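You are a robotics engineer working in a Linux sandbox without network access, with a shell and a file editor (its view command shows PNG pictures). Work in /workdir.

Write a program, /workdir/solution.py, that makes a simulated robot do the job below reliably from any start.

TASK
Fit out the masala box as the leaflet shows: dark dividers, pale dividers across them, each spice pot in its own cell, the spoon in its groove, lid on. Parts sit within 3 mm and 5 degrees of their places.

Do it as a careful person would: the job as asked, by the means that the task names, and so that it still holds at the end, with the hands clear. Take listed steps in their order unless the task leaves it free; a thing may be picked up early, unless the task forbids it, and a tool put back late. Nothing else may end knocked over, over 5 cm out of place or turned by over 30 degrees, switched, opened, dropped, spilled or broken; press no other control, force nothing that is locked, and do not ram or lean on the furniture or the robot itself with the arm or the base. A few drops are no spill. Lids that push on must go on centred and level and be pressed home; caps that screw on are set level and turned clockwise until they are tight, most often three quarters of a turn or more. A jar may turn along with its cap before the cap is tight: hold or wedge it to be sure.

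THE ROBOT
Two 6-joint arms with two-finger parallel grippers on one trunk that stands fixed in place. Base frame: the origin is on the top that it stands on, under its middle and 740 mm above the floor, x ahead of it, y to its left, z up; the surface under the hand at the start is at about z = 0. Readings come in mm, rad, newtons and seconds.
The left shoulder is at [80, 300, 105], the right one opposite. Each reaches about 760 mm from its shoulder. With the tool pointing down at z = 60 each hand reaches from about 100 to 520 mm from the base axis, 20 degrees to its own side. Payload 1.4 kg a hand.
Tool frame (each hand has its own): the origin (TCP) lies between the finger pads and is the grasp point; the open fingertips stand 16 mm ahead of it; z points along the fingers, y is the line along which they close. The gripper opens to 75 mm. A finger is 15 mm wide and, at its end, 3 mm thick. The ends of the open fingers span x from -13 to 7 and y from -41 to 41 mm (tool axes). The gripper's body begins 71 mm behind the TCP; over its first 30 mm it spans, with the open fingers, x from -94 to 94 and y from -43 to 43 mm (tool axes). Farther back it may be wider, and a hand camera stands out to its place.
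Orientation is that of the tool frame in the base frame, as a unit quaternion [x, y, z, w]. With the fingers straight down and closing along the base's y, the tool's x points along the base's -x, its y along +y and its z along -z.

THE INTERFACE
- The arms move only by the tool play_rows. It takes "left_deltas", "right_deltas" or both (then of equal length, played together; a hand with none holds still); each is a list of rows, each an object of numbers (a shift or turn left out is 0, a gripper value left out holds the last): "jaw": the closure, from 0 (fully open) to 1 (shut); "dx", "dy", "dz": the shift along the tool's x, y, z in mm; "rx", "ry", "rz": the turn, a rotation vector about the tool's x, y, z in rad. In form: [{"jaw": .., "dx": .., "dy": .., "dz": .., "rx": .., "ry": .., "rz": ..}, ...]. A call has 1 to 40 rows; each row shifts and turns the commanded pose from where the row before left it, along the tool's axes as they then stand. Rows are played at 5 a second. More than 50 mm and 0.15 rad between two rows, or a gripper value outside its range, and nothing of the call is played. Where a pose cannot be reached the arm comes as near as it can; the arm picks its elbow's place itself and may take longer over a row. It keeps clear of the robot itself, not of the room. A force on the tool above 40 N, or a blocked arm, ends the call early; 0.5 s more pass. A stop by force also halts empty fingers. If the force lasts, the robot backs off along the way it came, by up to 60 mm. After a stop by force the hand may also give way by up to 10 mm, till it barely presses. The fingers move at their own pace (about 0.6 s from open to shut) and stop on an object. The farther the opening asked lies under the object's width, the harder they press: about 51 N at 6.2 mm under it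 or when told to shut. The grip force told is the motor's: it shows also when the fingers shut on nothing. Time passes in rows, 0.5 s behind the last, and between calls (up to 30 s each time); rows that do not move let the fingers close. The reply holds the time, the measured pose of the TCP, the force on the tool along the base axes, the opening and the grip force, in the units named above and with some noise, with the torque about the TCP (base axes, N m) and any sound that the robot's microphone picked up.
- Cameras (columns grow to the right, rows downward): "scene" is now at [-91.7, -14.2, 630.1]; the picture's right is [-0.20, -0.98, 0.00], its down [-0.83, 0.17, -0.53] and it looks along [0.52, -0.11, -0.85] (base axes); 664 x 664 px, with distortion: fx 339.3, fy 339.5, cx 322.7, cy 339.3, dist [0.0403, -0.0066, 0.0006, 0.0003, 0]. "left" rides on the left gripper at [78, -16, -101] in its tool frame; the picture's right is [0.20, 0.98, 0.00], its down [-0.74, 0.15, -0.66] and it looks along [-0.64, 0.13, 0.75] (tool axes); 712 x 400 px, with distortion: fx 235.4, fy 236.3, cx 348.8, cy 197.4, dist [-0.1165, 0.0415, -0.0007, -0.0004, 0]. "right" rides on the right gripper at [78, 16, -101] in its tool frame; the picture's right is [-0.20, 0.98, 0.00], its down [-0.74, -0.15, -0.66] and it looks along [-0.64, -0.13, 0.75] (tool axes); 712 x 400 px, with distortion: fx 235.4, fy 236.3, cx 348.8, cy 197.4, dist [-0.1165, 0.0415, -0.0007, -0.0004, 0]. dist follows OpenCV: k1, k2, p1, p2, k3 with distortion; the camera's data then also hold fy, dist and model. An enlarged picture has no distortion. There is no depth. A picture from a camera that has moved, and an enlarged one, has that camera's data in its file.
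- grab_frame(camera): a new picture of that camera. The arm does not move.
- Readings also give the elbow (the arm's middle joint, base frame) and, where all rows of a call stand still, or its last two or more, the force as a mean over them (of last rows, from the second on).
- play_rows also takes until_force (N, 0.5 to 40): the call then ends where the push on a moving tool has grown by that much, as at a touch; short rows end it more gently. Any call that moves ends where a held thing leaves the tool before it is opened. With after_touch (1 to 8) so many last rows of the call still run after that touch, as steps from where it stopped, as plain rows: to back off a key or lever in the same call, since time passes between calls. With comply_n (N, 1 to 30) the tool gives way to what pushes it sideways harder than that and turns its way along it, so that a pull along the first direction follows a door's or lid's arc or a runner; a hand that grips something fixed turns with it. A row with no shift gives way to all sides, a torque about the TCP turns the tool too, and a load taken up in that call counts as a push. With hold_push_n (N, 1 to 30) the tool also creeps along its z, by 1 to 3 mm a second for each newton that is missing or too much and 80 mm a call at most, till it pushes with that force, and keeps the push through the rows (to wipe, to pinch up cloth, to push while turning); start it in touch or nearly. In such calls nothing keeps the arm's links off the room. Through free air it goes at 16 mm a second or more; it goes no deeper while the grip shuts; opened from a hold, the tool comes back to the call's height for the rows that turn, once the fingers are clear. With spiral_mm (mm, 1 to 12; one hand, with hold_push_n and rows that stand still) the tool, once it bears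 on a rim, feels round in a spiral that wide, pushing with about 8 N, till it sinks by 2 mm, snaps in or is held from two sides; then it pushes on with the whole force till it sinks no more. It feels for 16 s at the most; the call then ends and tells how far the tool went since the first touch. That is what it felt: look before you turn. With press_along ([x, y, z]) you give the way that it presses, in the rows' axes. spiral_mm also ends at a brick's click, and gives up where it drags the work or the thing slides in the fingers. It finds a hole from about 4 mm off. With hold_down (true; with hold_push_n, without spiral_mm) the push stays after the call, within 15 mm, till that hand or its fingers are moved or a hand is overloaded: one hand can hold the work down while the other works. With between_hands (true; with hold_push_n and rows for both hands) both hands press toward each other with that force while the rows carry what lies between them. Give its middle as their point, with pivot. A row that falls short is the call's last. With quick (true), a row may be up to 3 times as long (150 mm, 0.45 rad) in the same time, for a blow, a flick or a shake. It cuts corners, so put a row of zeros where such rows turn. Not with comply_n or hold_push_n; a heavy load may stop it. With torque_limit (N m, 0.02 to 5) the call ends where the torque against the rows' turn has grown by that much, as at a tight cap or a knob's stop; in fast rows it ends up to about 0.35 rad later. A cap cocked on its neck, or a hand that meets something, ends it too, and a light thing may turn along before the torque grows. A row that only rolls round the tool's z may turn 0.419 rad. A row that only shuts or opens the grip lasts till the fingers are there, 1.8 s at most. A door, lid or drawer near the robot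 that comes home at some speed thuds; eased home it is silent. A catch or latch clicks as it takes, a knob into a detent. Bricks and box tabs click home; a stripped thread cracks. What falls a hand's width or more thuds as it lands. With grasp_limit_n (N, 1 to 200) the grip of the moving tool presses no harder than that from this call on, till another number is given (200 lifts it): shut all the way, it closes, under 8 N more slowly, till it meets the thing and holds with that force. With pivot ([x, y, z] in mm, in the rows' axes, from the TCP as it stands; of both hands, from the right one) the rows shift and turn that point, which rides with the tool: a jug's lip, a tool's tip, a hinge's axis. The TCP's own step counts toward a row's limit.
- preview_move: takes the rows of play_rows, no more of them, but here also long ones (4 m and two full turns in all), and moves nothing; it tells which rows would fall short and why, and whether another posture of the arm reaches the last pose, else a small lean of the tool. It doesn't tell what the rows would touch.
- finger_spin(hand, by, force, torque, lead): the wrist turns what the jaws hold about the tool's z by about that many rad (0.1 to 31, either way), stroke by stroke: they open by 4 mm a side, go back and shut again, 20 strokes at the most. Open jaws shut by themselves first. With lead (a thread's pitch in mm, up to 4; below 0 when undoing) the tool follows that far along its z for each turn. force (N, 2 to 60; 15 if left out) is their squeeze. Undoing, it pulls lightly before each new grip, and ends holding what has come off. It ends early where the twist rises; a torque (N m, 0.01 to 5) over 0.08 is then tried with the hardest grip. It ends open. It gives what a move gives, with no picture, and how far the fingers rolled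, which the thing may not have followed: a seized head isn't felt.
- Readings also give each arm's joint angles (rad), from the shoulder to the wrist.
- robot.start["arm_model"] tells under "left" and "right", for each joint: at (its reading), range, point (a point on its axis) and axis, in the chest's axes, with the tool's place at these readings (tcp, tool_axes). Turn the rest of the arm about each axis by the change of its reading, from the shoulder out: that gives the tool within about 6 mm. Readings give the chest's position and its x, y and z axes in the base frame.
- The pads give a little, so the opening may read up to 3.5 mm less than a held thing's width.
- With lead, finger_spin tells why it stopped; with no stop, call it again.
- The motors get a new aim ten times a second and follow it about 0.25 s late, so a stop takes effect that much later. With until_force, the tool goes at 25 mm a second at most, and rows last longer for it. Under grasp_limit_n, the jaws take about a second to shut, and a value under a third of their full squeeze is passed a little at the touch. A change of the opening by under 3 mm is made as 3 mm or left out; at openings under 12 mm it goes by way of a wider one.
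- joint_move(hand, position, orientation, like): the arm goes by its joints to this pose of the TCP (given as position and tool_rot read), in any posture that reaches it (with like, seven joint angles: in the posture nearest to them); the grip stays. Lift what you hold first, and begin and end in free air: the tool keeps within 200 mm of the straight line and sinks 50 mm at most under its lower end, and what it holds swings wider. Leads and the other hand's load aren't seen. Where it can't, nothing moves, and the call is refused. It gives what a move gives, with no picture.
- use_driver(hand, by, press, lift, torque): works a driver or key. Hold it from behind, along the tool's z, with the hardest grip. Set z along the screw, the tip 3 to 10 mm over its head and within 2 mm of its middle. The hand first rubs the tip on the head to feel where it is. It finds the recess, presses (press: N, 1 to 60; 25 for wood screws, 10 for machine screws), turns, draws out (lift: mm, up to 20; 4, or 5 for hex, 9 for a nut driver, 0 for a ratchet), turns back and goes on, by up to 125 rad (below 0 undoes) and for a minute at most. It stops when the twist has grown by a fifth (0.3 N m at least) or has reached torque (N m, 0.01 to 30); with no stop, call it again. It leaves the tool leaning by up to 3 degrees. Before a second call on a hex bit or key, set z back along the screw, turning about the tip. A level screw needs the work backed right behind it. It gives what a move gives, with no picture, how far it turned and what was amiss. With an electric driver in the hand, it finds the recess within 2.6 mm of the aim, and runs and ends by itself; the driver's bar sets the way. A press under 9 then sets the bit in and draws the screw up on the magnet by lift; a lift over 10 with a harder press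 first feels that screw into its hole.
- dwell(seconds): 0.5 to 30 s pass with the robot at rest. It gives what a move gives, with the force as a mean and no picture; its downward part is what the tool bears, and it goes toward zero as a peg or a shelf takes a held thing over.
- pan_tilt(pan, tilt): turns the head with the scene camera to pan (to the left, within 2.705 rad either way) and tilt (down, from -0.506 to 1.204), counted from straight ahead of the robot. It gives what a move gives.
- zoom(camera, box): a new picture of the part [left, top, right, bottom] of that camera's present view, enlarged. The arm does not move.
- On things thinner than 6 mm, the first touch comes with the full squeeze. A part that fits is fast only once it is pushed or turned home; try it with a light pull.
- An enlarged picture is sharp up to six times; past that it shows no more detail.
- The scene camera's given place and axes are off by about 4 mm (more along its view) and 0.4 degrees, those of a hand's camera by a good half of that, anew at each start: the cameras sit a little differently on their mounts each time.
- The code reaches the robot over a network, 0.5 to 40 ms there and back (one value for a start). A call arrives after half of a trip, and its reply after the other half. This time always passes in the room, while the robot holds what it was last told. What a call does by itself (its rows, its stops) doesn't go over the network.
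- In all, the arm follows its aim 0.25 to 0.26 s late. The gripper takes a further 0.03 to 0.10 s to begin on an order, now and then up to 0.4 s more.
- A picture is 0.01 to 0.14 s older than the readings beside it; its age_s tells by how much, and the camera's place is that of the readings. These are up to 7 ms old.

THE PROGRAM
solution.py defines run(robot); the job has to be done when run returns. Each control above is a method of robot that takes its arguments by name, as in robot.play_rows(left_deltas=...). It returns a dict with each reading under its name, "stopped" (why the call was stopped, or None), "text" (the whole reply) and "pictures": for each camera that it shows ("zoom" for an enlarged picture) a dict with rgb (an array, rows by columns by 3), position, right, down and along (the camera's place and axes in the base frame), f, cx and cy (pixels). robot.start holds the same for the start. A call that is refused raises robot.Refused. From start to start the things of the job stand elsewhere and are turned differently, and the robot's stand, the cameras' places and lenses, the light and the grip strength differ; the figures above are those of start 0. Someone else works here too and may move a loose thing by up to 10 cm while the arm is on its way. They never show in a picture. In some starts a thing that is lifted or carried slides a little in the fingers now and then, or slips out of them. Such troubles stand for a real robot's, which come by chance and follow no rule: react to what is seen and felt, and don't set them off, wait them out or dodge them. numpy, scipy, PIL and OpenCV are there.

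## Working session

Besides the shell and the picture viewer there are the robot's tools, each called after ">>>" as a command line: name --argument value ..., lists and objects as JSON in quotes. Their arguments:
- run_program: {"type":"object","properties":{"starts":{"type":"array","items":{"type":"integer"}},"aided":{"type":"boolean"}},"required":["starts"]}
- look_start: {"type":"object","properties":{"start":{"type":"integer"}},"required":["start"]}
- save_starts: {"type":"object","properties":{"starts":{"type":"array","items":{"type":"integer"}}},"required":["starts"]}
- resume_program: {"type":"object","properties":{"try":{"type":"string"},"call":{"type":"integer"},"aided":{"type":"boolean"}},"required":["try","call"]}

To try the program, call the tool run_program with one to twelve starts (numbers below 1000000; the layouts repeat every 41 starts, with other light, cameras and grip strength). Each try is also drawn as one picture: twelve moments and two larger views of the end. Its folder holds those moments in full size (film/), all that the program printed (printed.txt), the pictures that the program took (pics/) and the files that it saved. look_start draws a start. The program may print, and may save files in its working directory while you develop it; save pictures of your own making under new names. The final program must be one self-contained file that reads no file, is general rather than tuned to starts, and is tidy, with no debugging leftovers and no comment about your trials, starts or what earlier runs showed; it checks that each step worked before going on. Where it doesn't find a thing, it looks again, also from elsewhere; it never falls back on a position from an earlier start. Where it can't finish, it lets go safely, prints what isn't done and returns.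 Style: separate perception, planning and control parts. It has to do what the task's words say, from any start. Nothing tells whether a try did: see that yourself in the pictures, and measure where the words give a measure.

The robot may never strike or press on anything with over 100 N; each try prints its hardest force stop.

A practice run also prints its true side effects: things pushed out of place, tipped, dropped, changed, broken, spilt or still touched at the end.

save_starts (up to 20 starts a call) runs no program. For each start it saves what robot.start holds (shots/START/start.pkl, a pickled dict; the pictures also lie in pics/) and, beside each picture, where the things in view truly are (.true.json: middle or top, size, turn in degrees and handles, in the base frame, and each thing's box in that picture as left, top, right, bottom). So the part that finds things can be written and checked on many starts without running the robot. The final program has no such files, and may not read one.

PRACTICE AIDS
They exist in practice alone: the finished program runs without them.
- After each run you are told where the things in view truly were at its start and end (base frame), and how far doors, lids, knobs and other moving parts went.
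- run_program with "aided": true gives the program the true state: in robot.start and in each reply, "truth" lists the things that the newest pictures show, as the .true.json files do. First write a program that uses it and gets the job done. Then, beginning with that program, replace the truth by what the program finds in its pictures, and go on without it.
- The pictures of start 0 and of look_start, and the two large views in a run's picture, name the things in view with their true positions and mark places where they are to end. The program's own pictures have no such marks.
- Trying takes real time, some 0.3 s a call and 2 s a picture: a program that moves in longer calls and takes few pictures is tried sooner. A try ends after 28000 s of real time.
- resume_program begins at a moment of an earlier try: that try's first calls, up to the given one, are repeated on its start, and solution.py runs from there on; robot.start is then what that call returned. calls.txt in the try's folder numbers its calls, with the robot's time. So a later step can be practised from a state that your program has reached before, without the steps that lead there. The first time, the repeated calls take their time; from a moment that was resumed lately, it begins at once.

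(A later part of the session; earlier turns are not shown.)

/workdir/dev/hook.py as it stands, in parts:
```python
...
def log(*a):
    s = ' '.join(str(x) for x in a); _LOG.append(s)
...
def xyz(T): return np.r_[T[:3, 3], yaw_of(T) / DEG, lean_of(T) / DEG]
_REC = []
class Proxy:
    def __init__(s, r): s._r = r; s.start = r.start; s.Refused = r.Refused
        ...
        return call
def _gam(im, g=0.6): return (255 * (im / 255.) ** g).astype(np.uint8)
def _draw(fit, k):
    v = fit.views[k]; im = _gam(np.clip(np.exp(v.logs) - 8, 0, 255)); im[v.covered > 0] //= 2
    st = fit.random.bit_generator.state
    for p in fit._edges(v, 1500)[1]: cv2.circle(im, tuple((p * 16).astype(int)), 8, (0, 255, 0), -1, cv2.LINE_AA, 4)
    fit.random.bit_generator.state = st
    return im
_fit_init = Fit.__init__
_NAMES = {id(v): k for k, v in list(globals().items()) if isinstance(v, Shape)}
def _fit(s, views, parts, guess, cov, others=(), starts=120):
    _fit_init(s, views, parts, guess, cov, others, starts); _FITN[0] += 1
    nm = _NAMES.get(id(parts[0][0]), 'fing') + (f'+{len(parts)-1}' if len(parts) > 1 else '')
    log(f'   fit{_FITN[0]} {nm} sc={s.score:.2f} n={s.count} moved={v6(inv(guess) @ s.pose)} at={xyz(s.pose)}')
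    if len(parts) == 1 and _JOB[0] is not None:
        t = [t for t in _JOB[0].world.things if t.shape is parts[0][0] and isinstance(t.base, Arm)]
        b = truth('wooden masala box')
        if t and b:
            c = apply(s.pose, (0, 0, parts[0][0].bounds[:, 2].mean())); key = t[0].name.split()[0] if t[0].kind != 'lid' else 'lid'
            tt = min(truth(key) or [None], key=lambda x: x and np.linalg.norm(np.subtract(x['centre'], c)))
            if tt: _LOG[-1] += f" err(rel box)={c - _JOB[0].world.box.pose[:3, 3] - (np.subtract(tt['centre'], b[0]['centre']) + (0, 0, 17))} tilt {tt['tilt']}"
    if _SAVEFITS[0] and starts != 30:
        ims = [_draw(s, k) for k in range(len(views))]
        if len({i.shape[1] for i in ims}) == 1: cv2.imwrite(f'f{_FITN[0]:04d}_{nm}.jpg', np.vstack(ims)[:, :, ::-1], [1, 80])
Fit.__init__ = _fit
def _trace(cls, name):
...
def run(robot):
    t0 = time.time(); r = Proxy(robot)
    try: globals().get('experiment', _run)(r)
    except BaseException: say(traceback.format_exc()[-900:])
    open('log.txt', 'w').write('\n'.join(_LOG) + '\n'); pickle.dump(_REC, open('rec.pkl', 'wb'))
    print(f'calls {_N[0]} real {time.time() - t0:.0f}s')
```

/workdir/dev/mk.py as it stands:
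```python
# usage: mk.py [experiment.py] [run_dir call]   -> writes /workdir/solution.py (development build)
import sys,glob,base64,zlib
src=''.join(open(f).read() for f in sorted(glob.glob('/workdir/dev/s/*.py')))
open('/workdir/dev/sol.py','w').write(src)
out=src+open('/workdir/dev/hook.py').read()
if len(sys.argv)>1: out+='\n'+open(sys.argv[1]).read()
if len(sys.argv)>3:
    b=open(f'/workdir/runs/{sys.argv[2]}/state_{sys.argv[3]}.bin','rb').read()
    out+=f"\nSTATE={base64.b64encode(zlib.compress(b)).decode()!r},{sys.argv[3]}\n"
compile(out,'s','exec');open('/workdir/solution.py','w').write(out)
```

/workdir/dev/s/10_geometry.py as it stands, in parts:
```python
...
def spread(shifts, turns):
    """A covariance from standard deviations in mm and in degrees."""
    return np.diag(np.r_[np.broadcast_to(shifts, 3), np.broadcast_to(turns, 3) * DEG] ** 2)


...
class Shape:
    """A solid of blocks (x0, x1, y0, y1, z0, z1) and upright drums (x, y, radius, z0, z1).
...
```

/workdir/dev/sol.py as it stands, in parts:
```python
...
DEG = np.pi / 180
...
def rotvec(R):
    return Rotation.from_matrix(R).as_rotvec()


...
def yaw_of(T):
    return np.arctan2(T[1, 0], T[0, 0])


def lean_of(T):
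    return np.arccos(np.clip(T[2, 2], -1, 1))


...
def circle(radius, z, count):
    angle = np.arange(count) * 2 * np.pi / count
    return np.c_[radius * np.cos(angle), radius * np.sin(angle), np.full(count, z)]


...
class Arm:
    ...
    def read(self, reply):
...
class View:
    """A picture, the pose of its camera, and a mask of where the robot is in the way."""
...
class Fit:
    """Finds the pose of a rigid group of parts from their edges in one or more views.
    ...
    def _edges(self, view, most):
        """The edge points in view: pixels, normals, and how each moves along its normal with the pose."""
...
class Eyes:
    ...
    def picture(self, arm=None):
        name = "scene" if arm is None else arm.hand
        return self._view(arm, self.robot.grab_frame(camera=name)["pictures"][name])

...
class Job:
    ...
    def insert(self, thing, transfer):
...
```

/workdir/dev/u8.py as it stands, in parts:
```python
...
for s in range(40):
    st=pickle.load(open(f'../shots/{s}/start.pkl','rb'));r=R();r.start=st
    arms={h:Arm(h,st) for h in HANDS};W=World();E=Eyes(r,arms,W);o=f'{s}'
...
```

```bash
cd /workdir && sed -n '/== checkpoint call 29/,$p' runs/014_start8/log.txt | cut -c1-200 | head -110
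```

```text
== checkpoint call 29 dark divider
>> bring dark divider 
>> calibrate left
#30 t=28.3 play_rows l n=18 jaw=[]  p=[332.7  41.8 201.5] F=[ 0.8 -0.8  1. ] op=75.1 g=0.0
#31 t=0.0 grab_frame ['left']
   fit28 BOX+17 sc=0.62 n=1500 moved=[ 9.9 13.6 14.2  2.5 -2.   3.6] at=[440.1 -60.   14.2 -89.    3.2]
#32 t=31.3 play_rows l n=10 jaw=[]  p=[361.5 -39.3 159.3] F=[-5.4  6.9 -5.2] op=75.1 g=0.1
#33 t=0.0 grab_frame ['left']
   fit29 BOX+17 sc=0.63 n=1500 moved=[ 2.5 -2.  -0.4 -0.1  0.  -0.1] at=[424.8 -51.8  -0.4 -92.6   0.1]
#34 t=35.4 play_rows l n=17 jaw=[]  p=[400.5   7.1 155.7] F=[-1.9  1.8 -1.3] op=75.1 g=0.2
#35 t=0.0 grab_frame ['left']
   fit30 BOX+17 sc=0.66 n=1500 moved=[-0.8  1.  -0.   0.1 -0.2 -0.1] at=[427.9 -48.7  -0.  -92.6   0.2]
>> take dark divider [left tilt 30 cost 8.3]
#36 t=39.8 play_rows l n=18 jaw=[0.71]  p=[417.3 154.   88.1] F=[ 3.2 -2.7  0.8] op=22.5 g=0.0
#37 t=0.0 grab_frame ['left']
   fit31 RACK+4 sc=0.66 n=1377 moved=[-1.4  1.9 -1.7  0.2  0.1  0.4] at=[424.6 124.1  -1.7  -1.    0.2]
#38 t=41.1 play_rows l n=3 jaw=[]  p=[417.1 157.3  69.7] F=[-1.2  0.4  0.6] op=22.5 g=0.0
#39 t=0.0 grab_frame ['left']
   fit32 RACK+4 sc=0.68 n=1412 moved=[-0.4 -0.4 -1.3  0.  -0.  -0. ] at=[425.9 122.7  -1.3  -1.    0. ]
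#40 t=42.6 play_rows l n=4 jaw=[]  p=[418.1 155.9  41.4] F=[-4.4  3.   1.5] op=22.5 g=0.0
#41 t=43.5 play_rows l n=1 jaw=[1.0]  p=[418.4 157.6  40.4] F=[ 2.6 -1.9  2.7] op=3.2 g=52.9
#42 t=0.0 grab_frame ['left']
   fit33 RACK+4 sc=0.62 n=1265 moved=[-0.4  0.5 -1.1  0.3  0.  -0.1] at=[425.8 123.4  -1.1  -1.1   0.3]
#43 t=45.2 play_rows l n=5 jaw=[]  p=[415.8 158.8  82.5] F=[ 0.3 -0.3 -1.9] op=3.2 g=53.1
>> set_down dark divider [left tilt 30 cost 8.3]
#44 t=49.9 play_rows l n=20 jaw=[]  p=[472.5 -48.3  91.6] F=[10.6 -7.8  3.7] op=3.2 g=52.8
>> insert dark divider [left tilt 30 cost 8.3]
#45 t=0.0 grab_frame ['left']
   fit34 DARK sc=0.76 n=145 moved=[ 0.4  0.   0.1  0.1 -0.2 -0.4] at=[473.6 -51.3  54.8 -92.4   0.6] err(rel box)=[-0.4 -1.8 -1.2] tilt 1
   fit35 DARK sc=0.77 n=145 moved=[ 0.5  0.  -0.1  0.1 -0.2 -0.4] at=[473.6 -51.5  54.7 -92.4   0.5] err(rel box)=[-0.4 -2.  -1.3] tilt 1
   fit36 BOX sc=0.74 n=802 moved=[ 2.2 -0.5 -1.  -0.2 -0.1 -0.1] at=[426.3 -51.6  -1.  -92.7   0.3]
   line [-2.4  2.1 50.   0.7 -0.1  0.3] beside 2.5
#46 t=51.0 play_rows l n=2 jaw=[]  p=[468.8 -48.7  69.7] F=[13.9 -8.6  3.2] op=3.2 g=53.0
#47 t=0.0 grab_frame ['left']
   fit37 DARK sc=0.75 n=145 moved=[ 0.4  0.1  0.1  0.2 -0.2 -0.3] at=[469.3 -50.9  33.7 -92.6   0.8] err(rel box)=[-1.2 -0.6 -0.3] tilt 1
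   fit38 DARK sc=0.76 n=145 moved=[ 0.6  0.1 -0.1  0.1 -0.2 -0.3] at=[469.3 -51.1  33.5 -92.6   0.8] err(rel box)=[-1.1 -0.8 -0.5] tilt 1
   fit39 BOX sc=0.70 n=854 moved=[ 0.3 -0.8  0.1 -0.2 -0.2 -0. ] at=[425.7 -51.7   0.1 -92.7   0.3]
   line [-2.6 -1.6 27.7 -0.5  0.6  0.1] beside 2.6
#48 t=52.2 play_rows l n=2 jaw=[]  p=[471.  -50.8  76.2] F=[ 2.  -1.7  0.9] op=3.2 g=52.1
#49 t=0.0 grab_frame ['left']
   fit40 DARK sc=0.77 n=145 moved=[ 0.4 -0.   0.1  0.  -0.2 -0.4] at=[471.9 -53.5  40.1 -93.1   0.4] err(rel box)=[-0.   0.3 -0.9] tilt 0
   fit41 DARK sc=0.77 n=145 moved=[ 0.6 -0.  -0.2 -0.  -0.2 -0.4] at=[471.9 -53.7  39.9 -93.2   0.4] err(rel box)=[ 0.   0.1 -1.1] tilt 0
   fit42 BOX sc=0.72 n=817 moved=[-0.5 -0.2 -0.9 -0.2 -0.1  0. ] at=[425.7 -51.2  -0.9 -92.6   0.3]
   line [ 0.3  1.1 35.2  0.2 -0.2 -0.5] beside 1.9
#50 t=53.3 play_rows l n=2 jaw=[]  p=[470.2 -52.   77.1] F=[-3.   1.9 -1.1] op=3.2 g=53.5
#51 t=0.0 grab_frame ['left']
   fit43 DARK sc=0.77 n=145 moved=[ 0.4 -0.   0.1 -0.  -0.2 -0.4] at=[471.  -54.7  41.3 -92.8   0.4] err(rel box)=[ 0.3 -0.3 -0.7] tilt 0
   fit44 DARK sc=0.77 n=145 moved=[ 0.5  0.  -0.1 -0.1 -0.2 -0.4] at=[471.  -54.9  41.2 -92.8   0.4] err(rel box)=[ 0.4 -0.5 -0.8] tilt 0
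   fit45 BOX sc=0.74 n=806 moved=[ 0.2  0.1 -0.7 -0.1 -0.2  0. ] at=[425.8 -51.5  -0.7 -92.6   0.2]
   line [ 1.3  0.2 36.1 -0.2 -0.1 -0.2] beside 1.3
#52 t=55.5 play_rows l n=7 jaw=[]  p=[468.8 -50.6  68.6] F=[-0.3  1.3  2.4] op=3.2 g=53.3
#53 t=0.0 grab_frame ['left']
   fit46 DARK sc=0.75 n=134 moved=[ 0.1  0.1  0.  -0.  -0.1 -0.2] at=[469.9 -53.2  33.  -92.2   0.5] err(rel box)=[ 0.1  0.4 -1. ] tilt 0
   fit47 DARK sc=0.76 n=135 moved=[ 0.5  0.1  0.3 -0.  -0.5 -0.3] at=[469.8 -53.6  33.3 -92.4   0.9] err(rel box)=[-0.   0.1 -0.7] tilt 0
   fit48 BOX sc=0.69 n=837 moved=[-0.3  0.1 -1.1 -0.1 -0.2  0.1] at=[425.9 -51.2  -1.1 -92.5   0.2]
   sink to 21: over 28.7 limit 26 off [ 0.2 -1.  28.2  0.3 -0.3  0.2] F [-0.3  1.3  2.4]
#54 t=58.8 play_rows l n=13 jaw=[]  p=[470.5 -51.4  65.8] F=[-4.8  4.5 -1.4] op=3.2 g=52.6
#55 t=0.0 grab_frame ['left']
   fit49 DARK sc=0.68 n=135 moved=[ 0.   0.1 -0.1  0.  -0.3 -0.3] at=[471.4 -54.   30.3 -92.7   0.8] err(rel box)=[ 0.5  0.4 -1.7] tilt 1
   fit50 DARK sc=0.70 n=135 moved=[ 0.7  0.1 -0.  -0.1 -0.8 -0.4] at=[471.3 -54.7  30.4 -92.8   1.2] err(rel box)=[ 0.5 -0.2 -1.6] tilt 1
   fit51 BOX sc=0.69 n=834 moved=[-0.1  0.1 -0.9 -0.1 -0.2 -0.2] at=[426.  -51.2  -0.9 -92.7   0.2]
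   sink to 21: over 26.2 limit 26 off [ 0.8  0.4 25.4  0.3 -0.6 -0. ] F [-4.8  4.5 -1.4]
#56 t=62.1 play_rows l n=13 jaw=[]  p=[470.5 -50.1  60.6] F=[-1.4  1.2  0.4] op=3.2 g=52.7
#57 t=0.0 grab_frame ['left']
   fit52 DARK sc=0.72 n=125 moved=[-0.1  0.2 -0.1  0.1 -0.4 -0.2] at=[471.5 -52.6  25.3 -92.5   0.7] err(rel box)=[ 0.5 -0.2 -0.7] tilt 1
   fit53 DARK sc=0.72 n=125 moved=[-0.   0.1  0.3  0.1 -0.6 -0.3] at=[471.5 -52.6  25.6 -92.5   0.9] err(rel box)=[ 0.5 -0.2 -0.4] tilt 1
   fit54 BOX sc=0.70 n=861 moved=[-0.4  0.7 -0.3 -0.1 -0.1  0. ] at=[426.7 -50.8  -0.3 -92.6   0.1]
   sink to 21: over 20.5 limit 26 off [-0.3 -0.2 19.6  0.3 -0.6  0.2] F [-1.4  1.2  0.4]
#58 t=64.7 play_rows l n=9 jaw=[]  p=[470.2 -51.4  40.6] F=[ 4.5 -2.1  3.1] op=3.2 g=53.1
#59 t=0.0 grab_frame ['left']
   fit55 DARK sc=0.67 n=55 moved=[ 0.   0.   0.  -0.1 -0.  -0.1] at=[470.5 -53.6   5.4 -92.7   0.4] err(rel box)=[-1.1 -0.7 -0.6] tilt 0
   fit56 DARK sc=0.68 n=57 moved=[-2.2  0.2 -0.1  0.  -0.5 -0.2] at=[470.7 -51.4   5.3 -92.7   0.4] err(rel box)=[-0.9  1.6 -0.7] tilt 0
   fit57 BOX sc=0.70 n=839 moved=[ 0.8 -0.5 -0.4 -0.1 -0.1 -0.1] at=[426.1 -51.7  -0.4 -92.7   0.1]
   sink to -4: over 0.2 limit 4.0 off [-0.2 -0.6 -0.1 -0.3  0.2  0.1] F [ 4.5 -2.1  3.1]
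#60 t=65.8 play_rows l n=1 jaw=[0.8]  p=[469.  -50.7  36.2] F=[ 2.  -1.3 -0.5] op=15.1 g=0.1
#61 t=67.5 play_rows l n=6 jaw=[]  p=[470.1 -51.5  88.7] F=[-3.1  3.1 -1.1] op=15.1 g=0.0
>> inspect left dark divider
#62 t=0.0 grab_frame ['left']
   fit58 BOX+1 sc=0.72 n=1072 moved=[ 0.5 -0.  -0.3  0.  -0.1  0.1] at=[426.1 -52.2  -0.3 -92.6   0.1]
   fit59 DARK sc=0.74 n=210 moved=[ 0.1  0.5 -0.4  1.1  0.  -0. ] at=[471.5 -54.4   5.3 -92.7   1.1]
   inspect dark divider [ 0.1  0.5 -0.4  1.1  0.  -0. ]
== checkpoint call 62 dark divider
>> bring dark divider 
>> calibrate left
>> take dark divider [left tilt 16 cost 2.4]
#63 t=72.3 play_rows l n=20 jaw=[0.71]  p=[415.3 127.3  83.6] F=[-0.2  0.  -2.3] op=22.1 g=0.1
#64 t=0.0 grab_frame ['left']
   fit60 RACK+3 sc=0.65 n=1142 moved=[-0.2  2.  -0.9  0.2  0.  -0.1] at=[425.8 125.2  -0.9  -1.1   0.2]
#65 t=73.4 play_rows l n=2 jaw=[]  p=[416.6 131.7  66.5] F=[ 0.7 -0.4  0.1] op=22.1 g=0.0
#66 t=0.0 grab_frame ['left']
   fit61 RACK+3 sc=0.65 n=1108 moved=[-0.  -0.3 -0.8  0.2 -0.  -0.1] at=[425.9 124.7  -0.8  -1.3   0.2]
#67 t=74.5 play_rows l n=2 jaw=[]  p=[418.1 130.4  65.5] F=[-2.3  1.1  0.2] op=22.1 g=0.0
#68 t=75.8 play_rows l n=4 jaw=[]  p=[418.4 130.1  38.4] F=[0.  0.4 1.1] op=22.1 g=0.0
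#69 t=76.9 play_rows l n=1 jaw=[1.0]  p=[418.5 131.7  37.1] F=[ 7.6 -4.   2.5] op=3.2 g=52.7
#70 t=0.0 grab_frame ['left']
   fit62 RACK+3 sc=0.40 n=916 moved=[-0.7  1.7 -0.1  0.2 -0.   0. ] at=[425.3 126.4  -0.1  -1.2   0.2]
   fit63 RACK+3 sc=0.38 n=910 moved=[ 2.   5.6 -0.5  0.  -0.   0. ] at=[428.  130.2  -0.5  -1.2   0. ]
!! TROUBLE the divider rack is not where it was
>> back_off 
#71 t=78.3 play_rows l n=1 jaw=[0.71]  p=[417.5 129.9  36.9] F=[-4.1  2.4  0.4] op=22.1 g=0.1
#72 t=80.0 play_rows l n=6 jaw=[]  p=[417.2 130.8  99.4] F=[-0.3  0.6 -1.4] op=22.1 g=0.0
>> park 
#73 t=84.4 play_rows l n=19 jaw=[]  p=[316.5 297.8 505.1] F=[-0.6  0.4 -0.9] op=22.1 g=0.0
#74 t=0.0 grab_frame ['scene']
#75 t=0.0 zoom ['scene', [209, 246, 320, 357]]
   fit64 RACK+3 sc=0.53 n=1463 moved=[-1.5 -4.5  0.4  0.2  0.2 -1.3] at=[425.5 126.5   0.4  -1.3   0.2]
#76 t=0.0 zoom ['scene', [206, 256, 317, 367]]
   fit65 RACK+3 sc=0.38 n=1471 moved=[ 9.5 -7.4  1.5  0.2 -0.  -1.4] at=[406.5 126.6   1.5  -1.4   0.2]
#77 t=0.0 zoom ['scene', [210, 235, 321, 346]]
   fit66 RACK+3 sc=0.19 n=1472 moved=[-6.4 -4.7 -0.3  0.   0.   4.1] at=[453.6 126.3  -0.3   4.1   0. ]
```

View /workdir/runs/014_start0/film.png

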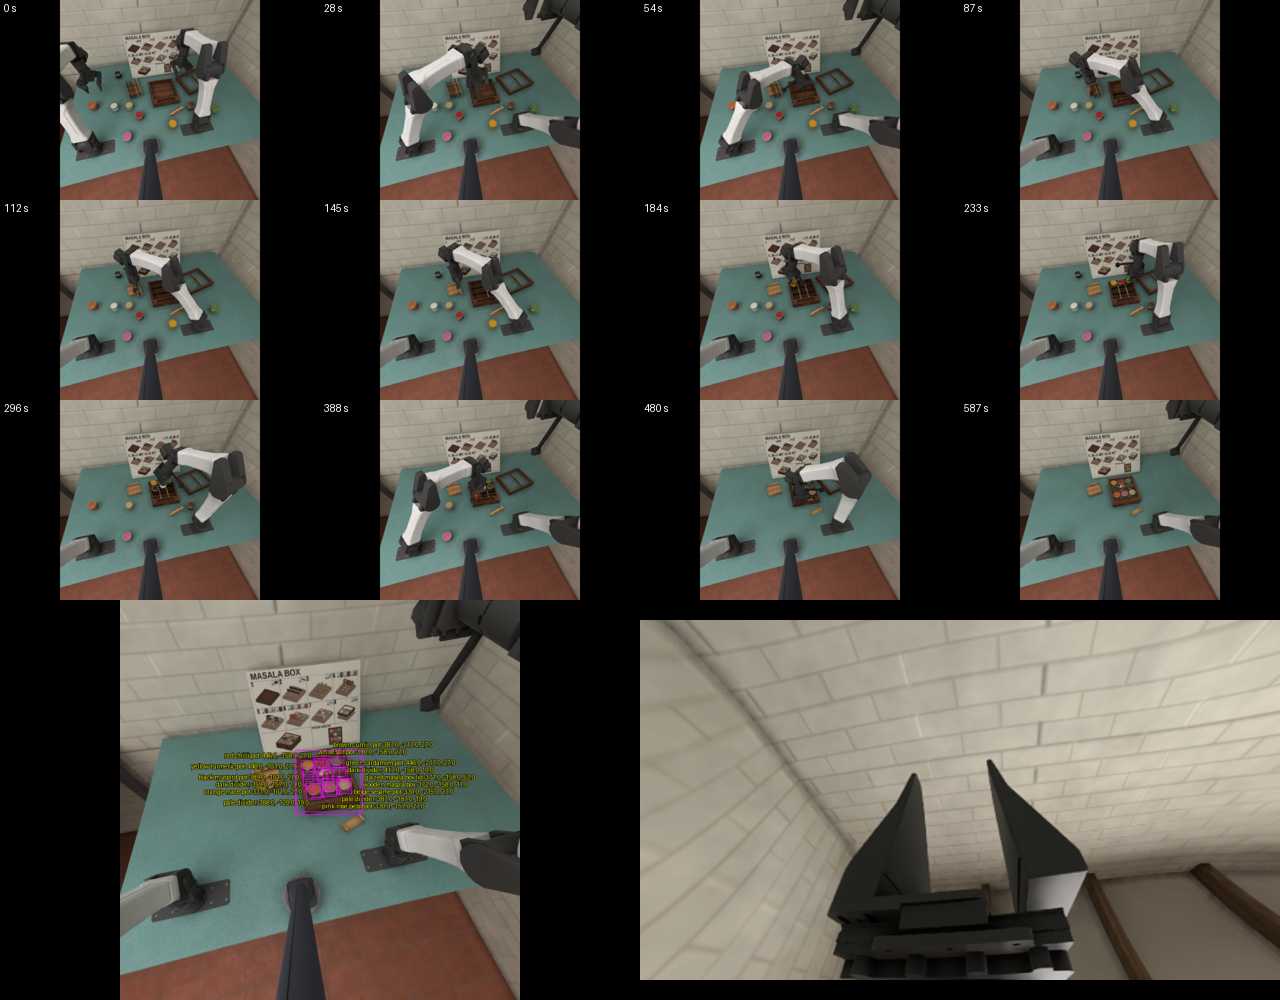

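```bash
cd /workdir && ls runs/014_start0/*RACK* runs/014_start8/*RACK*; ls runs/014_start0/pics | head; ls runs/014_start0/pics | wc -l; cat dev/tl.py; python3 - <<'E'
import pickle,numpy as np
R=pickle.load(open('/workdir/runs/014_start0/rec.pkl','rb'))
for n,name,k,r in R[::-1]:
    if r.get('truth'):
        print(n,name)
        for t in r['truth']: print({a:b for a,b in t.items() if a!='box'})
        break
E
```

```text
runs/014_start0/f0011_RACK+4.jpg
runs/014_start0/f0026_RACK+4.jpg
runs/014_start0/f0027_RACK+4.jpg
runs/014_start0/f0028_RACK+4.jpg
runs/014_start0/f0058_RACK+3.jpg
runs/014_start0/f0059_RACK+3.jpg
runs/014_start0/f0060_RACK+3.jpg
runs/014_start0/f0078_RACK+2.jpg
runs/014_start0/f0079_RACK+2.jpg
runs/014_start0/f0080_RACK+2.jpg
runs/014_start0/f0113_RACK+1.jpg
runs/014_start0/f0114_RACK+1.jpg
runs/014_start0/f0115_RACK+1.jpg
runs/014_start8/f0009_RACK+4.jpg
runs/014_start8/f0031_RACK+4.jpg
runs/014_start8/f0032_RACK+4.jpg
runs/014_start8/f0033_RACK+4.jpg
runs/014_start8/f0060_RACK+3.jpg
runs/014_start8/f0061_RACK+3.jpg
runs/014_start8/f0062_RACK+3.jpg
runs/014_start8/f0063_RACK+3.jpg
runs/014_start8/f0064_RACK+3.jpg
runs/014_start8/f0065_RACK+3.jpg
runs/014_start8/f0066_RACK+3.jpg
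000_left.json
000_left.png
000_right.json
000_right.png
000_scene.json
000_scene.png
001_left.json
001_left.png
002_zoom.json
002_zoom.png
400
# tl.py out.png ncols scale files...
import sys,cv2,numpy as np
ims=[cv2.imread(f) for f in sys.argv[4:]];n=int(sys.argv[2]);sc=float(sys.argv[3])
for im,f in zip(ims,sys.argv[4:]): cv2.putText(im,f.split('/')[-1][:14],(5,18),0,0.55,(255,255,255),2)
H=max(i.shape[0] for i in ims);W=max(i.shape[1] for i in ims);o=np.zeros((H*((len(ims)+n-1)//n),W*n,3),np.uint8)
for k,i in enumerate(ims): o[k//n*H:k//n*H+i.shape[0],k%n*W:k%n*W+i.shape[1]]=i
cv2.imwrite(sys.argv[1],cv2.resize(o,None,fx=sc,fy=sc,interpolation=cv2.INTER_AREA if sc<1 else cv2.INTER_CUBIC))
469 play_rows
{'name': 'wooden masala box', 'centre': [372.0, -158.0, 17.0], 'size': [196.0, 228.0, 34.0], 'yaw': -91.0, 'tilt': 0, 'foot_top_z': [0.0, 34.0]}
{'name': 'dark divider', 'centre': [359.0, -157.0, 19.0], 'size': [175.0, 4.0, 26.0], 'yaw': -91.0, 'tilt': 0, 'foot_top_z': [6.0, 32.0]}
{'name': 'pale divider', 'centre': [387.0, -187.0, 19.0], 'size': [175.0, 4.0, 26.0], 'yaw': -1.0, 'tilt': 0, 'foot_top_z': [6.0, 32.0]}
{'name': 'dark divider', 'centre': [417.0, -158.0, 19.0], 'size': [175.0, 4.0, 26.0], 'yaw': 89.0, 'tilt': 0, 'foot_top_z': [6.0, 32.0]}
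{'name': 'pale divider', 'centre': [388.0, -129.0, 19.0], 'size': [175.0, 4.0, 26.0], 'yaw': -1.0, 'tilt': 0, 'foot_top_z': [6.0, 32.0]}
{'name': 'yellow turmeric pot', 'centre': [448.0, -101.0, 27.0], 'size': [50.0, 50.0, 42.0], 'yaw': 107.0, 'tilt': 0, 'foot_top_z': [6.0, 48.0]}
{'name': 'red chilli pot', 'centre': [446.0, -158.0, 27.0], 'size': [50.0, 50.0, 42.0], 'yaw': -94.0, 'tilt': 0, 'foot_top_z': [6.0, 48.0]}
{'name': 'green cardamom pot', 'centre': [446.0, -217.0, 27.0], 'size': [50.0, 50.0, 42.0], 'yaw': 114.0, 'tilt': 0, 'foot_top_z': [6.0, 48.0]}
{'name': 'black mustard pot', 'centre': [389.0, -101.0, 27.0], 'size': [50.0, 50.0, 42.0], 'yaw': 127.0, 'tilt': 0, 'foot_top_z': [6.0, 48.0]}
{'name': 'white salt pot', 'centre': [390.0, -158.0, 27.0], 'size': [50.0, 50.0, 42.0], 'yaw': -38.0, 'tilt': 0, 'foot_top_z': [6.0, 48.0]}
{'name': 'brown cumin pot', 'centre': [387.0, -217.0, 27.0], 'size': [50.0, 50.0, 42.0], 'yaw': -109.0, 'tilt': 0, 'foot_top_z': [6.0, 48.0]}
{'name': 'orange mace pot', 'centre': [331.0, -101.0, 27.0], 'size': [50.0, 50.0, 42.0], 'yaw': -15.0, 'tilt': 0, 'foot_top_z': [6.0, 48.0]}
{'name': 'pink rose petal pot', 'centre': [330.0, -157.0, 27.0], 'size': [50.0, 50.0, 42.0], 'yaw': -78.0, 'tilt': 0, 'foot_top_z': [6.0, 48.0]}
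{'name': 'beige sesame pot', 'centre': [330.0, -215.0, 27.0], 'size': [50.0, 50.0, 42.0], 'yaw': 78.0, 'tilt': 0, 'foot_top_z': [6.0, 48.0]}
{'name': 'little wooden spice spoon', 'centre': [282.0, -155.0, 24.0], 'size': [112.0, 22.0, 7.0], 'yaw': -91.0, 'tilt': 0, 'foot_top_z': [20.0, 27.0]}
{'name': 'glazed masala box lid', 'centre': [371.0, -158.0, 52.0], 'size': [196.0, 228.0, 56.0], 'yaw': 89.0, 'tilt': 0, 'foot_top_z': [24.0, 80.0]}
```

```bash
cd /workdir && ls runs/014_start0/film; head -c 600 runs/014_start0/calls.txt; python3 dev/tl.py dev/a.png 2 1 runs/014_start0/f0115_RACK+1.jpg runs/014_start0/f0113_RACK+1.jpg runs/014_start8/f0061_RACK+3.jpg runs/014_start8/f0062_RACK+3.jpg
```

```text
00_0s.png
01_28s.png
02_54s.png
03_87s.png
04_112s.png
05_145s.png
06_184s.png
07_233s.png
08_296s.png
09_388s.png
10_480s.png
11_587s.png
1 0.1 s grab_frame
2 0.2 s zoom
3 0.4 s grab_frame
4 0.4 s zoom
5 1.7 s zoom
6 3.7 s zoom
7 3.9 s zoom
8 4.1 s zoom
9 5.9 s zoom
10 7.6 s zoom
11 9.7 s zoom
12 9.8 s zoom
13 9.9 s zoom
14 10.0 s zoom
15 10.1 s zoom
16 10.2 s zoom
17 10.4 s zoom
18 10.5 s zoom
19 10.6 s zoom
20 11.4 s joint_move
21 15.6 s play_rows
22 16.3 s joint_move
23 20.4 s play_rows
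24 25.1 s play_rows
25 25.1 s grab_frame
26 27.8 s play_rows
27 27.8 s grab_frame
28 32.1 s play_rows
29 32.1 s grab_frame
30 37.6 s play_rows
31 37.6 s grab_frame
32 38.9 s play_rows
33 38.9 s grab_frame
34 40.3 s play_rows
35 41.2 s play_row
```

View /workdir/dev/a.png

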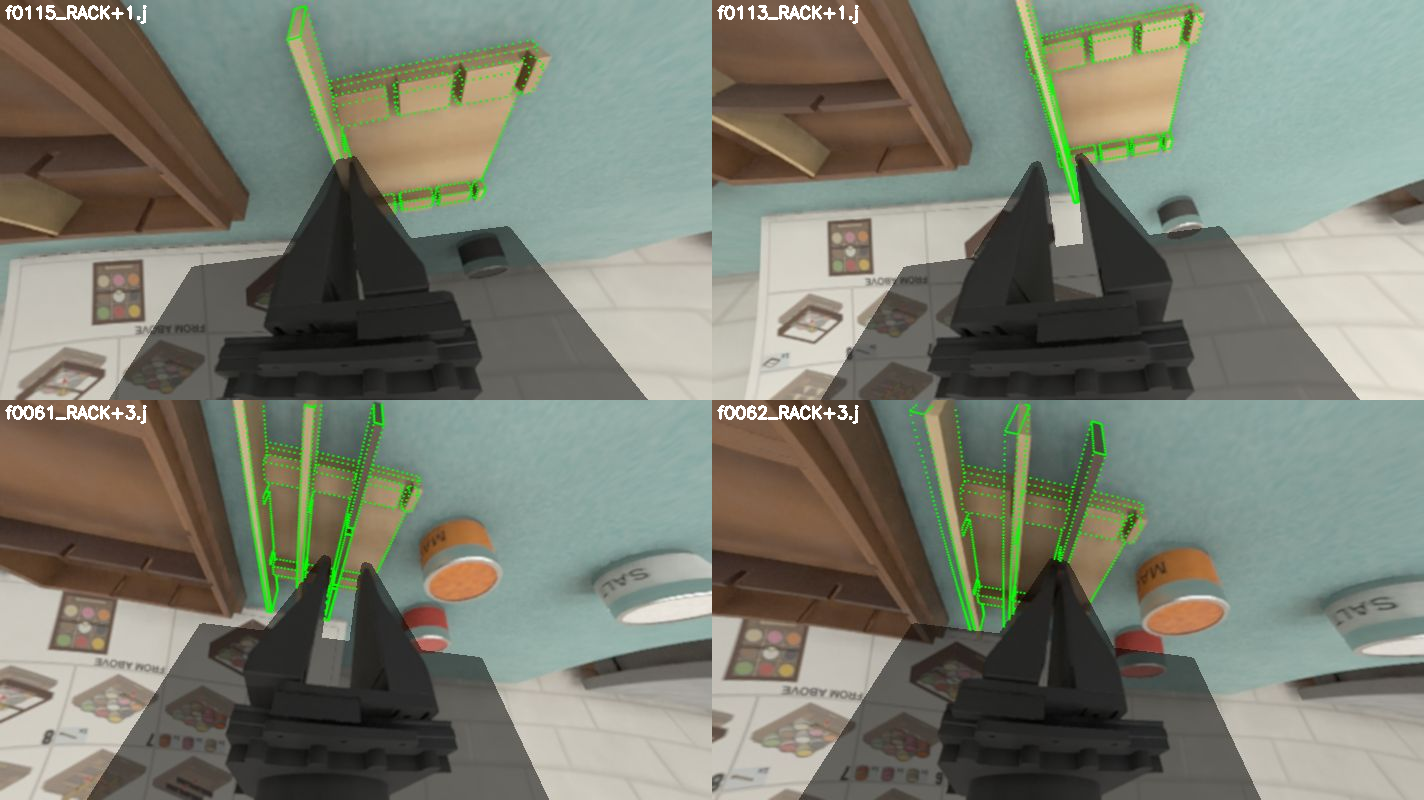

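```bash
cd /workdir && grep -B1 'RACK' runs/014_start0/log.txt | cut -c1-150; ls runs/014_start0/pics | sed -n '40,70p' | tr '\n' ' '; cat runs/014_start0/pics/025_left.json; cat dev/dims.py | head -50
```

```text
#9 t=0.0 zoom ['scene', [192, 242, 303, 353]]
   fit11 RACK+4 sc=0.70 n=1500 moved=[ 4.3  0.9  0.2 -0.   0.1 -2.5] at=[449.1  60.8   0.2   9.5   0.1]
--
#31 t=0.0 grab_frame ['left']
   fit26 RACK+4 sc=0.63 n=1312 moved=[-3.8  4.8 -2.5  0.4  0.2  0.1] at=[444.5  64.8  -2.5   9.6   0.5]
--
#33 t=0.0 grab_frame ['left']
   fit27 RACK+4 sc=0.62 n=1330 moved=[ 0.2 -0.  -1.   0.2 -0.  -0. ] at=[449.4  61.9  -1.    9.5   0.2]
--
#38 t=0.0 grab_frame ['left']
   fit28 RACK+4 sc=0.55 n=1237 moved=[-0.7 -0.1 -1.2  0.2 -0.1 -0. ] at=[448.8  61.8  -1.2   9.5   0.3]
--
#67 t=0.0 grab_frame ['right']
   fit58 RACK+3 sc=0.64 n=1047 moved=[-4.4  7.   1.3  0.8 -0.5 -0. ] at=[443.6  68.    1.3   9.5   0.9]
--
#69 t=0.0 grab_frame ['right']
   fit59 RACK+3 sc=0.67 n=1104 moved=[ 0.1 -0.6  0.2  0.2 -0.  -0.1] at=[449.3  62.1   0.2   9.3   0.2]
--
#72 t=0.0 grab_frame ['right']
   fit60 RACK+3 sc=0.61 n=781 moved=[ 0.2 -0.3  0.4  0.2 -0.  -0.2] at=[449.5  62.    0.4   9.1   0.2]
--
#88 t=0.0 grab_frame ['right']
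   fit78 RACK+2 sc=0.63 n=859 moved=[-0.   0.6 -0.   0.1  0.1  0.3] at=[449.3  62.6  -0.    9.4   0.1]
--
#90 t=0.0 grab_frame ['right']
   fit79 RACK+2 sc=0.63 n=825 moved=[-0.5  0.1 -0.2  0.1  0.   0.1] at=[448.9  62.6  -0.2   9.5   0.1]
--
#93 t=0.0 grab_frame ['right']
   fit80 RACK+2 sc=0.62 n=645 moved=[-0.5  0.4  0.6  0.1  0.  -0.1] at=[448.4  62.9   0.6   9.4   0.1]
--
#119 t=0.0 grab_frame ['right']
   fit113 RACK+1 sc=0.56 n=727 moved=[ 0.2 -0.5  0.3  0.   0.  -0.3] at=[448.7  62.4   0.3   9.1   0. ]
--
#121 t=0.0 grab_frame ['right']
   fit114 RACK+1 sc=0.58 n=709 moved=[ 0.5 -0.6  0.6  0.1  0.1 -0. ] at=[449.3  61.9   0.6   9.1   0.1]
--
#125 t=0.0 grab_frame ['right']
   fit115 RACK+1 sc=0.50 n=522 moved=[ 0.2  0.6  1.2  0.1  0.2 -0. ] at=[449.3  62.6   1.2   9.    0.2]
018_zoom.png 019_zoom.json 019_zoom.png 020_zoom.json 020_zoom.png 028_left.json 028_left.png 031_left.json 031_left.png 033_left.json 033_left.png 036_left.json 036_left.png 038_left.json 038_left.png 044_left.json 044_left.png 048_left.json 048_left.png 050_left.json 050_left.png 052_left.json 052_left.png 054_left.json 054_left.png 057_left.json 057_left.png 059_left.json 059_left.png 062_left.json 062_left.png from fit0 import *
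def refine(res,sh,fixed,sym=(0,),mask=greymask,sched=FINE,minw=3):
    keys={};rows=[]
    for vi,(v,T) in enumerate(res):
        T,inf=fit(v,sh,T,sched,mask(v) if v.cam!='scene' else None);res[vi]=(v,T)
        for k,i in enumerate(inf['i']):
            ent=[]
            for a in range(3):
                if sh.Tn[i,a]==0:
                    c=sh.P[i,a];s=np.sign(c) if a in sym else 1
                    ent.append((keys.setdefault(('xyz'[a],round(c*s,2)),len(keys)),s*inf['J'][k,a]))
            rows.append((vi,inf['J'][k],ent,inf['r'][k],inf['w'][k]))
    n=len(res)*6;A=np.zeros((len(rows),n+len(keys)));b=np.zeros(len(rows));w0=np.zeros(len(rows))
    for j,(vi,J,ent,r,w) in enumerate(rows):
        A[j,vi*6:vi*6+6]=J;b[j]=r;w0[j]=w*(1+r*r)**2
        for k,g in ent:A[j,n+k]+=g
    L=np.r_[np.zeros(n)+1e-6,[1e6 if k in fixed else 1 for k in keys]];x=np.zeros(A.shape[1])
    for it in range(15):
        w=w0/(1+((b-A@x)/1.0)**2)**2;H=A.T@(A*w[:,None])+np.diag(L);x=np.linalg.solve(H,A.T@(w*b))
    C=np.linalg.inv(H)
    print('  '.join(f"{k[0]}{k[1]:g}->{k[1]+x[n+j]:.2f}({C[n+j,n+j]**.5:.2f})" for k,j in sorted(keys.items())))
if __name__=='__main__':
    res=pickle.load(open('res1.pkl','rb'));res=[res[i] for i in (0,1,2,3,4,5,6,7,9,12,13,14)]
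    refine(res,Shape(box_blocks(),2),{('x',98),('y',114),('y',-114),('z',34)})
    refine(res,Shape(box_blocks(sw=5.2,fl=4,g0=-104.5),2),{('x',98),('y',114),('y',-114),('z',34)})
    pickle.dump(res,open('res2.pkl','wb'))cat: runs/014_start0/pics/025_left.json: No such file or directory
```

```bash
cd /workdir && grep -c -E 'grab_frame|zoom' runs/014_start0/calls.txt; ls runs/014_start0/pics/*.png | wc -l; ls runs/014_start0/pics | tail -4; cat runs/014_start0/pics/028_left.json; du -sh runs/014_start0 runs; df -h /workdir | tail -1; nproc; free -g | head -2
```

```text
197
200
510_right.json
510_right.png
513_right.json
513_right.png
{"position": [222.0, 33.5, 268.0], "right": [0.6968, 0.7138, -0.0706], "down": [0.3899, -0.2943, 0.8726], "along": [0.6021, -0.6355, -0.4833], "f": 235.4, "cx": 348.8, "cy": 197.4, "fy": 236.3, "dist": [-0.1165, 0.0415, -0.0007, -0.0004, 0], "model": "radial", "age_s": 0.03}86M	runs/014_start0
754M	runs
/dev/vda        252G  2.6G   79G   4% /
2
               total        used        free      shared  buff/cache   available
Mem:               3           0           3           0           0           3
```

```bash
cd /workdir && python3 - <<'E'
s=open('dev/hook.py').read()
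s=s.replace("_REC = []\n","_REC = []; _FITS = []; _PICN = [2]\n")
s=s.replace("""            log(o)
            _REC""","""            log(o)
            for p in r.get('pictures', {}).values(): _PICN[0] += 1; p['idx'] = _PICN[0]
            _REC""")
s=s.replace("""    if _SAVEFITS[0] and starts != 30:
        ims = [_draw(s, k) for k in range(len(views))]
        if len({i.shape[1] for i in ims}) == 1: cv2.imwrite(f'f{_FITN[0]:04d}_{nm}.jpg', np.vstack(ims)[:, :, ::-1], [1, 80])
""","""    _FITS.append(dict(n=_FITN[0], call=_N[0], name=nm, views=[(v.idx, v.camera.copy(), cv2.imencode('.png', v.covered)[1].tobytes(), v.tc) for v in views],
        parts=[(_NAMES.get(id(a)), T) for a, T in parts], others=[(_NAMES.get(id(a)), T) for a, T in s.others], guess=guess, cov=cov, starts=starts, pose=s.pose, score=s.score, count=s.count, truth=_TRUTH[0]))
_vinit = View.__init__
def _vi(s, picture, camera, tc=None): _vinit(s, picture, camera, tc); s.idx = picture.get('idx', 2); s.tc = tc
View.__init__ = _vi
""")
s=s.replace("pickle.dump(_REC, open('rec.pkl', 'wb'))","pickle.dump(_REC, open('rec.pkl', 'wb')); pickle.dump(_FITS, open('fits.pkl', 'wb'))\n    pickle.dump({a: b for a, b in robot.start.items() if a != 'pictures'}, open('start.pkl', 'wb'))")
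i=s.index("def _gam"); j=s.index("_fit_init = ")
s=s[:i]+s[j:]
open('dev/hook.py','w').write(s)
E
cat > dev/rp.py <<'E'
# offline helpers: pictures of a run, replay, refit
import pickle,glob,json,sys,os
sys.path.insert(0,'/workdir/dev')
import sol
from sol import *
np.set_printoptions(precision=1,suppress=True,linewidth=190)
def rdir(r): return r if os.path.isdir(r) else glob.glob(f'/workdir/runs/{r}')[0]
def picfiles(run): return sorted(glob.glob(rdir(run)+'/pics/*.png'),key=lambda f:(int(f.split('/')[-1].split('_')[0]),f))
def loadpic(f):
    p=json.load(open(f[:-3]+'json'));p['rgb']=cv2.imread(f)[:,:,::-1].copy();return p
class Replay:
    class Refused(Exception): pass
    def __init__(s,run,start=None):
        s.rec=pickle.load(open(rdir(run)+'/rec.pkl','rb'));s.files=picfiles(run);s.k=0;s.p=3
        s.start=pickle.load(open(start or rdir(run)+'/start.pkl','rb'))
        s.start['pictures']={c:loadpic(f) for c,f in zip(('left','right','scene'),s.files)}
    def __getattr__(s,name):
        def call(**k):
            n,nm,kk,r=s.rec[s.k];s.k+=1
            assert nm==name,(n,nm,name)
            r=dict(r)
            if name in('zoom','grab_frame'):
                r['pictures']={'zoom' if name=='zoom' else k['camera']:loadpic(s.files[s.p])};s.p+=1
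            return r
        return call
_F={}
def fits(run):
    if run not in _F: _F[run]={f['n']:f for f in pickle.load(open(rdir(run)+'/fits.pkl','rb'))}
    return _F[run]
def views_of(run,f):
    o=[]
    for idx,cam,cov,tc in f['views']:
        v=View(loadpic(picfiles(run)[idx]),cam,tc);v.covered=cv2.imdecode(np.frombuffer(cov,np.uint8),0);o.append(v)
    return o
def solids(L,sub={}): return [(sub.get(n) or getattr(sol,n),T) for n,T in L]
def refit(run,n,sub={},**k):
    f=fits(run)[n];a=dict(views=views_of(run,f),parts=solids(f['parts'],sub),guess=f['guess'],cov=f['cov'],others=solids(f['others'],sub),starts=f['starts']);a.update(k)
    return Fit(**a)
def stored(run,n):
    f=fits(run)[n];o=Fit.__new__(Fit);o.views=views_of(run,f);o.parts=solids(f['parts']);o.others=solids(f['others']);o.pose=f['pose'];o.random=np.random.default_rng(0);o.score=f['score'];return o
def gam(im,g=0.6): return (255*(im/255.)**g).astype(np.uint8)
def draw(fit,k=0,sc=1,crop=None,label=''):
    v=fit.views[k];im=gam(np.clip(np.exp(v.logs)-8,0,255));im[v.covered>0]=im[v.covered>0]*0.7
    im=cv2.resize(im,None,fx=sc,fy=sc,interpolation=cv2.INTER_CUBIC);P=(fit._edges(v,2500)[1]+.5)*sc-.5
    for p in P: cv2.circle(im,tuple((p*16).astype(int)),8,(0,255,0),-1,cv2.LINE_AA,4)
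    if crop and len(P):
        c=np.clip((P.min(0)+P.max(0))/2-np.array(crop)/2,0,np.maximum(np.array(im.shape[1::-1])-crop,0)).astype(int);im=im[c[1]:c[1]+crop[1],c[0]:c[0]+crop[0]].copy()
    cv2.putText(im,f'{label} {fit.score:.2f}',(5,18),0,0.55,(255,255,255),2)
    return im
def tile(ims,n,out='/workdir/dev/a.png',size=1):
    H=max(i.shape[0] for i in ims);W=max(i.shape[1] for i in ims);o=np.zeros((H*((len(ims)+n-1)//n),W*n,3),np.uint8)
    for k,i in enumerate(ims): o[k//n*H:k//n*H+i.shape[0],k%n*W:k%n*W+i.shape[1]]=i
    cv2.imwrite(out,cv2.resize(o,None,fx=size,fy=size,interpolation=cv2.INTER_AREA)[:,:,::-1])
def v6(T): return np.r_[T[:3,3],rotvec(T[:3,:3])/DEG]
def xyz(T): return np.r_[T[:3,3],yaw_of(T)/DEG,lean_of(T)/DEG]
if __name__=='__main__':   # rp.py run ncols size n n n  -> overlays in a.png
    run=sys.argv[1];tile([draw(stored(run,int(n)),label=n+fits(run)[int(n)]['name']) for n in sys.argv[4:]],int(sys.argv[2]),size=float(sys.argv[3]))
E
python3 dev/mk.py; cat > dev/rr.py <<'E'
import sys,os,importlib.util
from rp import Replay,rdir
run=rdir(sys.argv[1]);r=Replay(run,*sys.argv[2:3]);os.makedirs('/tmp/rr',exist_ok=True);os.chdir('/tmp/rr')
sp=importlib.util.spec_from_file_location('solution','/workdir/solution.py');m=importlib.util.module_from_spec(sp);sys.modules['solution']=m;sp.loader.exec_module(m);m.run(r)
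E
cd dev; time python3 rr.py 014_start8 /workdir/shots/8/start.pkl; cp /tmp/rr/fits.pkl ../runs/014_start8/;  time python3 rr.py 014_start0 /workdir/shots/0/start.pkl; cp /tmp/rr/fits.pkl ../runs/014_start0/; grep -c fit /tmp/rr/log.txt; grep 'fit115 ' /tmp/rr/log.txt
```

```text
Traceback (most recent call last):
  File "/workdir/solution.py", line 1817, in run
    try: globals().get('experiment', _run)(r)
         ~~~~~~~~~~~~~~~~~~~~~~~~~~~~~~~~~^^^
  File "/workdir/solution.py", line 1723, in run
    job.bring(thing, target)
    ~~~~~~~~~^^^^^^^^^^^^^^^
  File "/workdir/solution.py", line 1786, in g
    return f(s, *a, **k)
  File "/workdir/solution.py", line 1693, in bring
    self.find([box, thing])
    ~~~~~~~~~^^^^^^^^^^^^^^
  File "/workdir/solution.py", line 1550, in find
    raise Trouble(f"the {thing.name} is nowhere to be seen")
solution.Trouble: the dark divider is nowhere to be seen

calls 77 real 20s
calls 469 real 47s
453
   fit115 RACK+1 sc=0.50 n=522 moved=[ 0.2  0.6  1.2  0.1  0.2 -0. ] at=[449.3  62.6   1.2   9.    0.2]
real	0m20.435s
user	0m28.108s
sys	0m1.595s

real	0m48.272s
user	1m18.920s
sys	0m1.057s
```

```bash
cd /workdir/dev && cat > w1.py <<'E'
from rp import *
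def rack(p):
    X,Y,x0,x1,y1,h,sl,f=p
    ys=[(-y1,-42-sl),(-42+sl,-14-sl),(-14+sl,14-sl),(14+sl,42-sl),(42+sl,y1)]
    return Shape([(-X,X,-Y,Y,0,f)]+[(s*x0,s*x1,a,b,f,h) for s in(-1,1) for a,b in ys])
L=[('014_start0',n) for n in (26,27,28,58,59,60,78,79,80,113,114,115)]+[('014_start8',n) for n in (31,32,60,61)]
D=[(views_of(r,fits(r)[n]),fits(r)[n]) for r,n in L]
def score(p):
    sh=rack(p);o=[]
    for v,f in D:
        F=Fit(v,[(sh,np.eye(4))],f['pose'],spread(0.7,0.2),[(s,f['pose']@T) for s,T in solids(f['parts'][1:])]+solids(f['others']),starts=12)
        o.append(F.score)
    return np.mean(o)
p=np.array([55,50,39,51,50,14.6,2.3,6.]);best=score(p);print(p,best)
for step in (1,1,0.5):
    for i in range(len(p)-1):
        for d in (1,-1):
            while True:
                q=p.copy();q[i]+=d*step*(0.3 if i==6 else 1)
                if i==1: q[4]+=d*step
                s=score(q)
                if s>best+1e-3: p,best=q,s
                else: break
    print(p,best,flush=True)
E
time python3 w1.py
```

```text
[55.  50.  39.  51.  50.  14.6  2.3  6. ] 0.5250068289864855
[55.  50.  39.  51.  50.  14.6  2.6  6. ] 0.5419022052264569
[55.  50.  39.  51.  50.  14.6  2.6  6. ] 0.5419022052264569
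[54.5 49.5 39.  50.5 50.  14.6  2.6  6. ] 0.5756102476215798
real	0m28.231s
user	0m28.296s
sys	0m0.092s
```

```bash
cd /workdir/dev && cat > w2.py <<'E'
from rp import *
ims=[]
for r,n in (('014_start0',115),('014_start0',113)):
    s=stored(r,n);ims.append(draw(s,sc=3,crop=(900,640)))
    v=s.views[0]
tile(ims,2)
E
python3 w2.py
```

```text
(no output)
```

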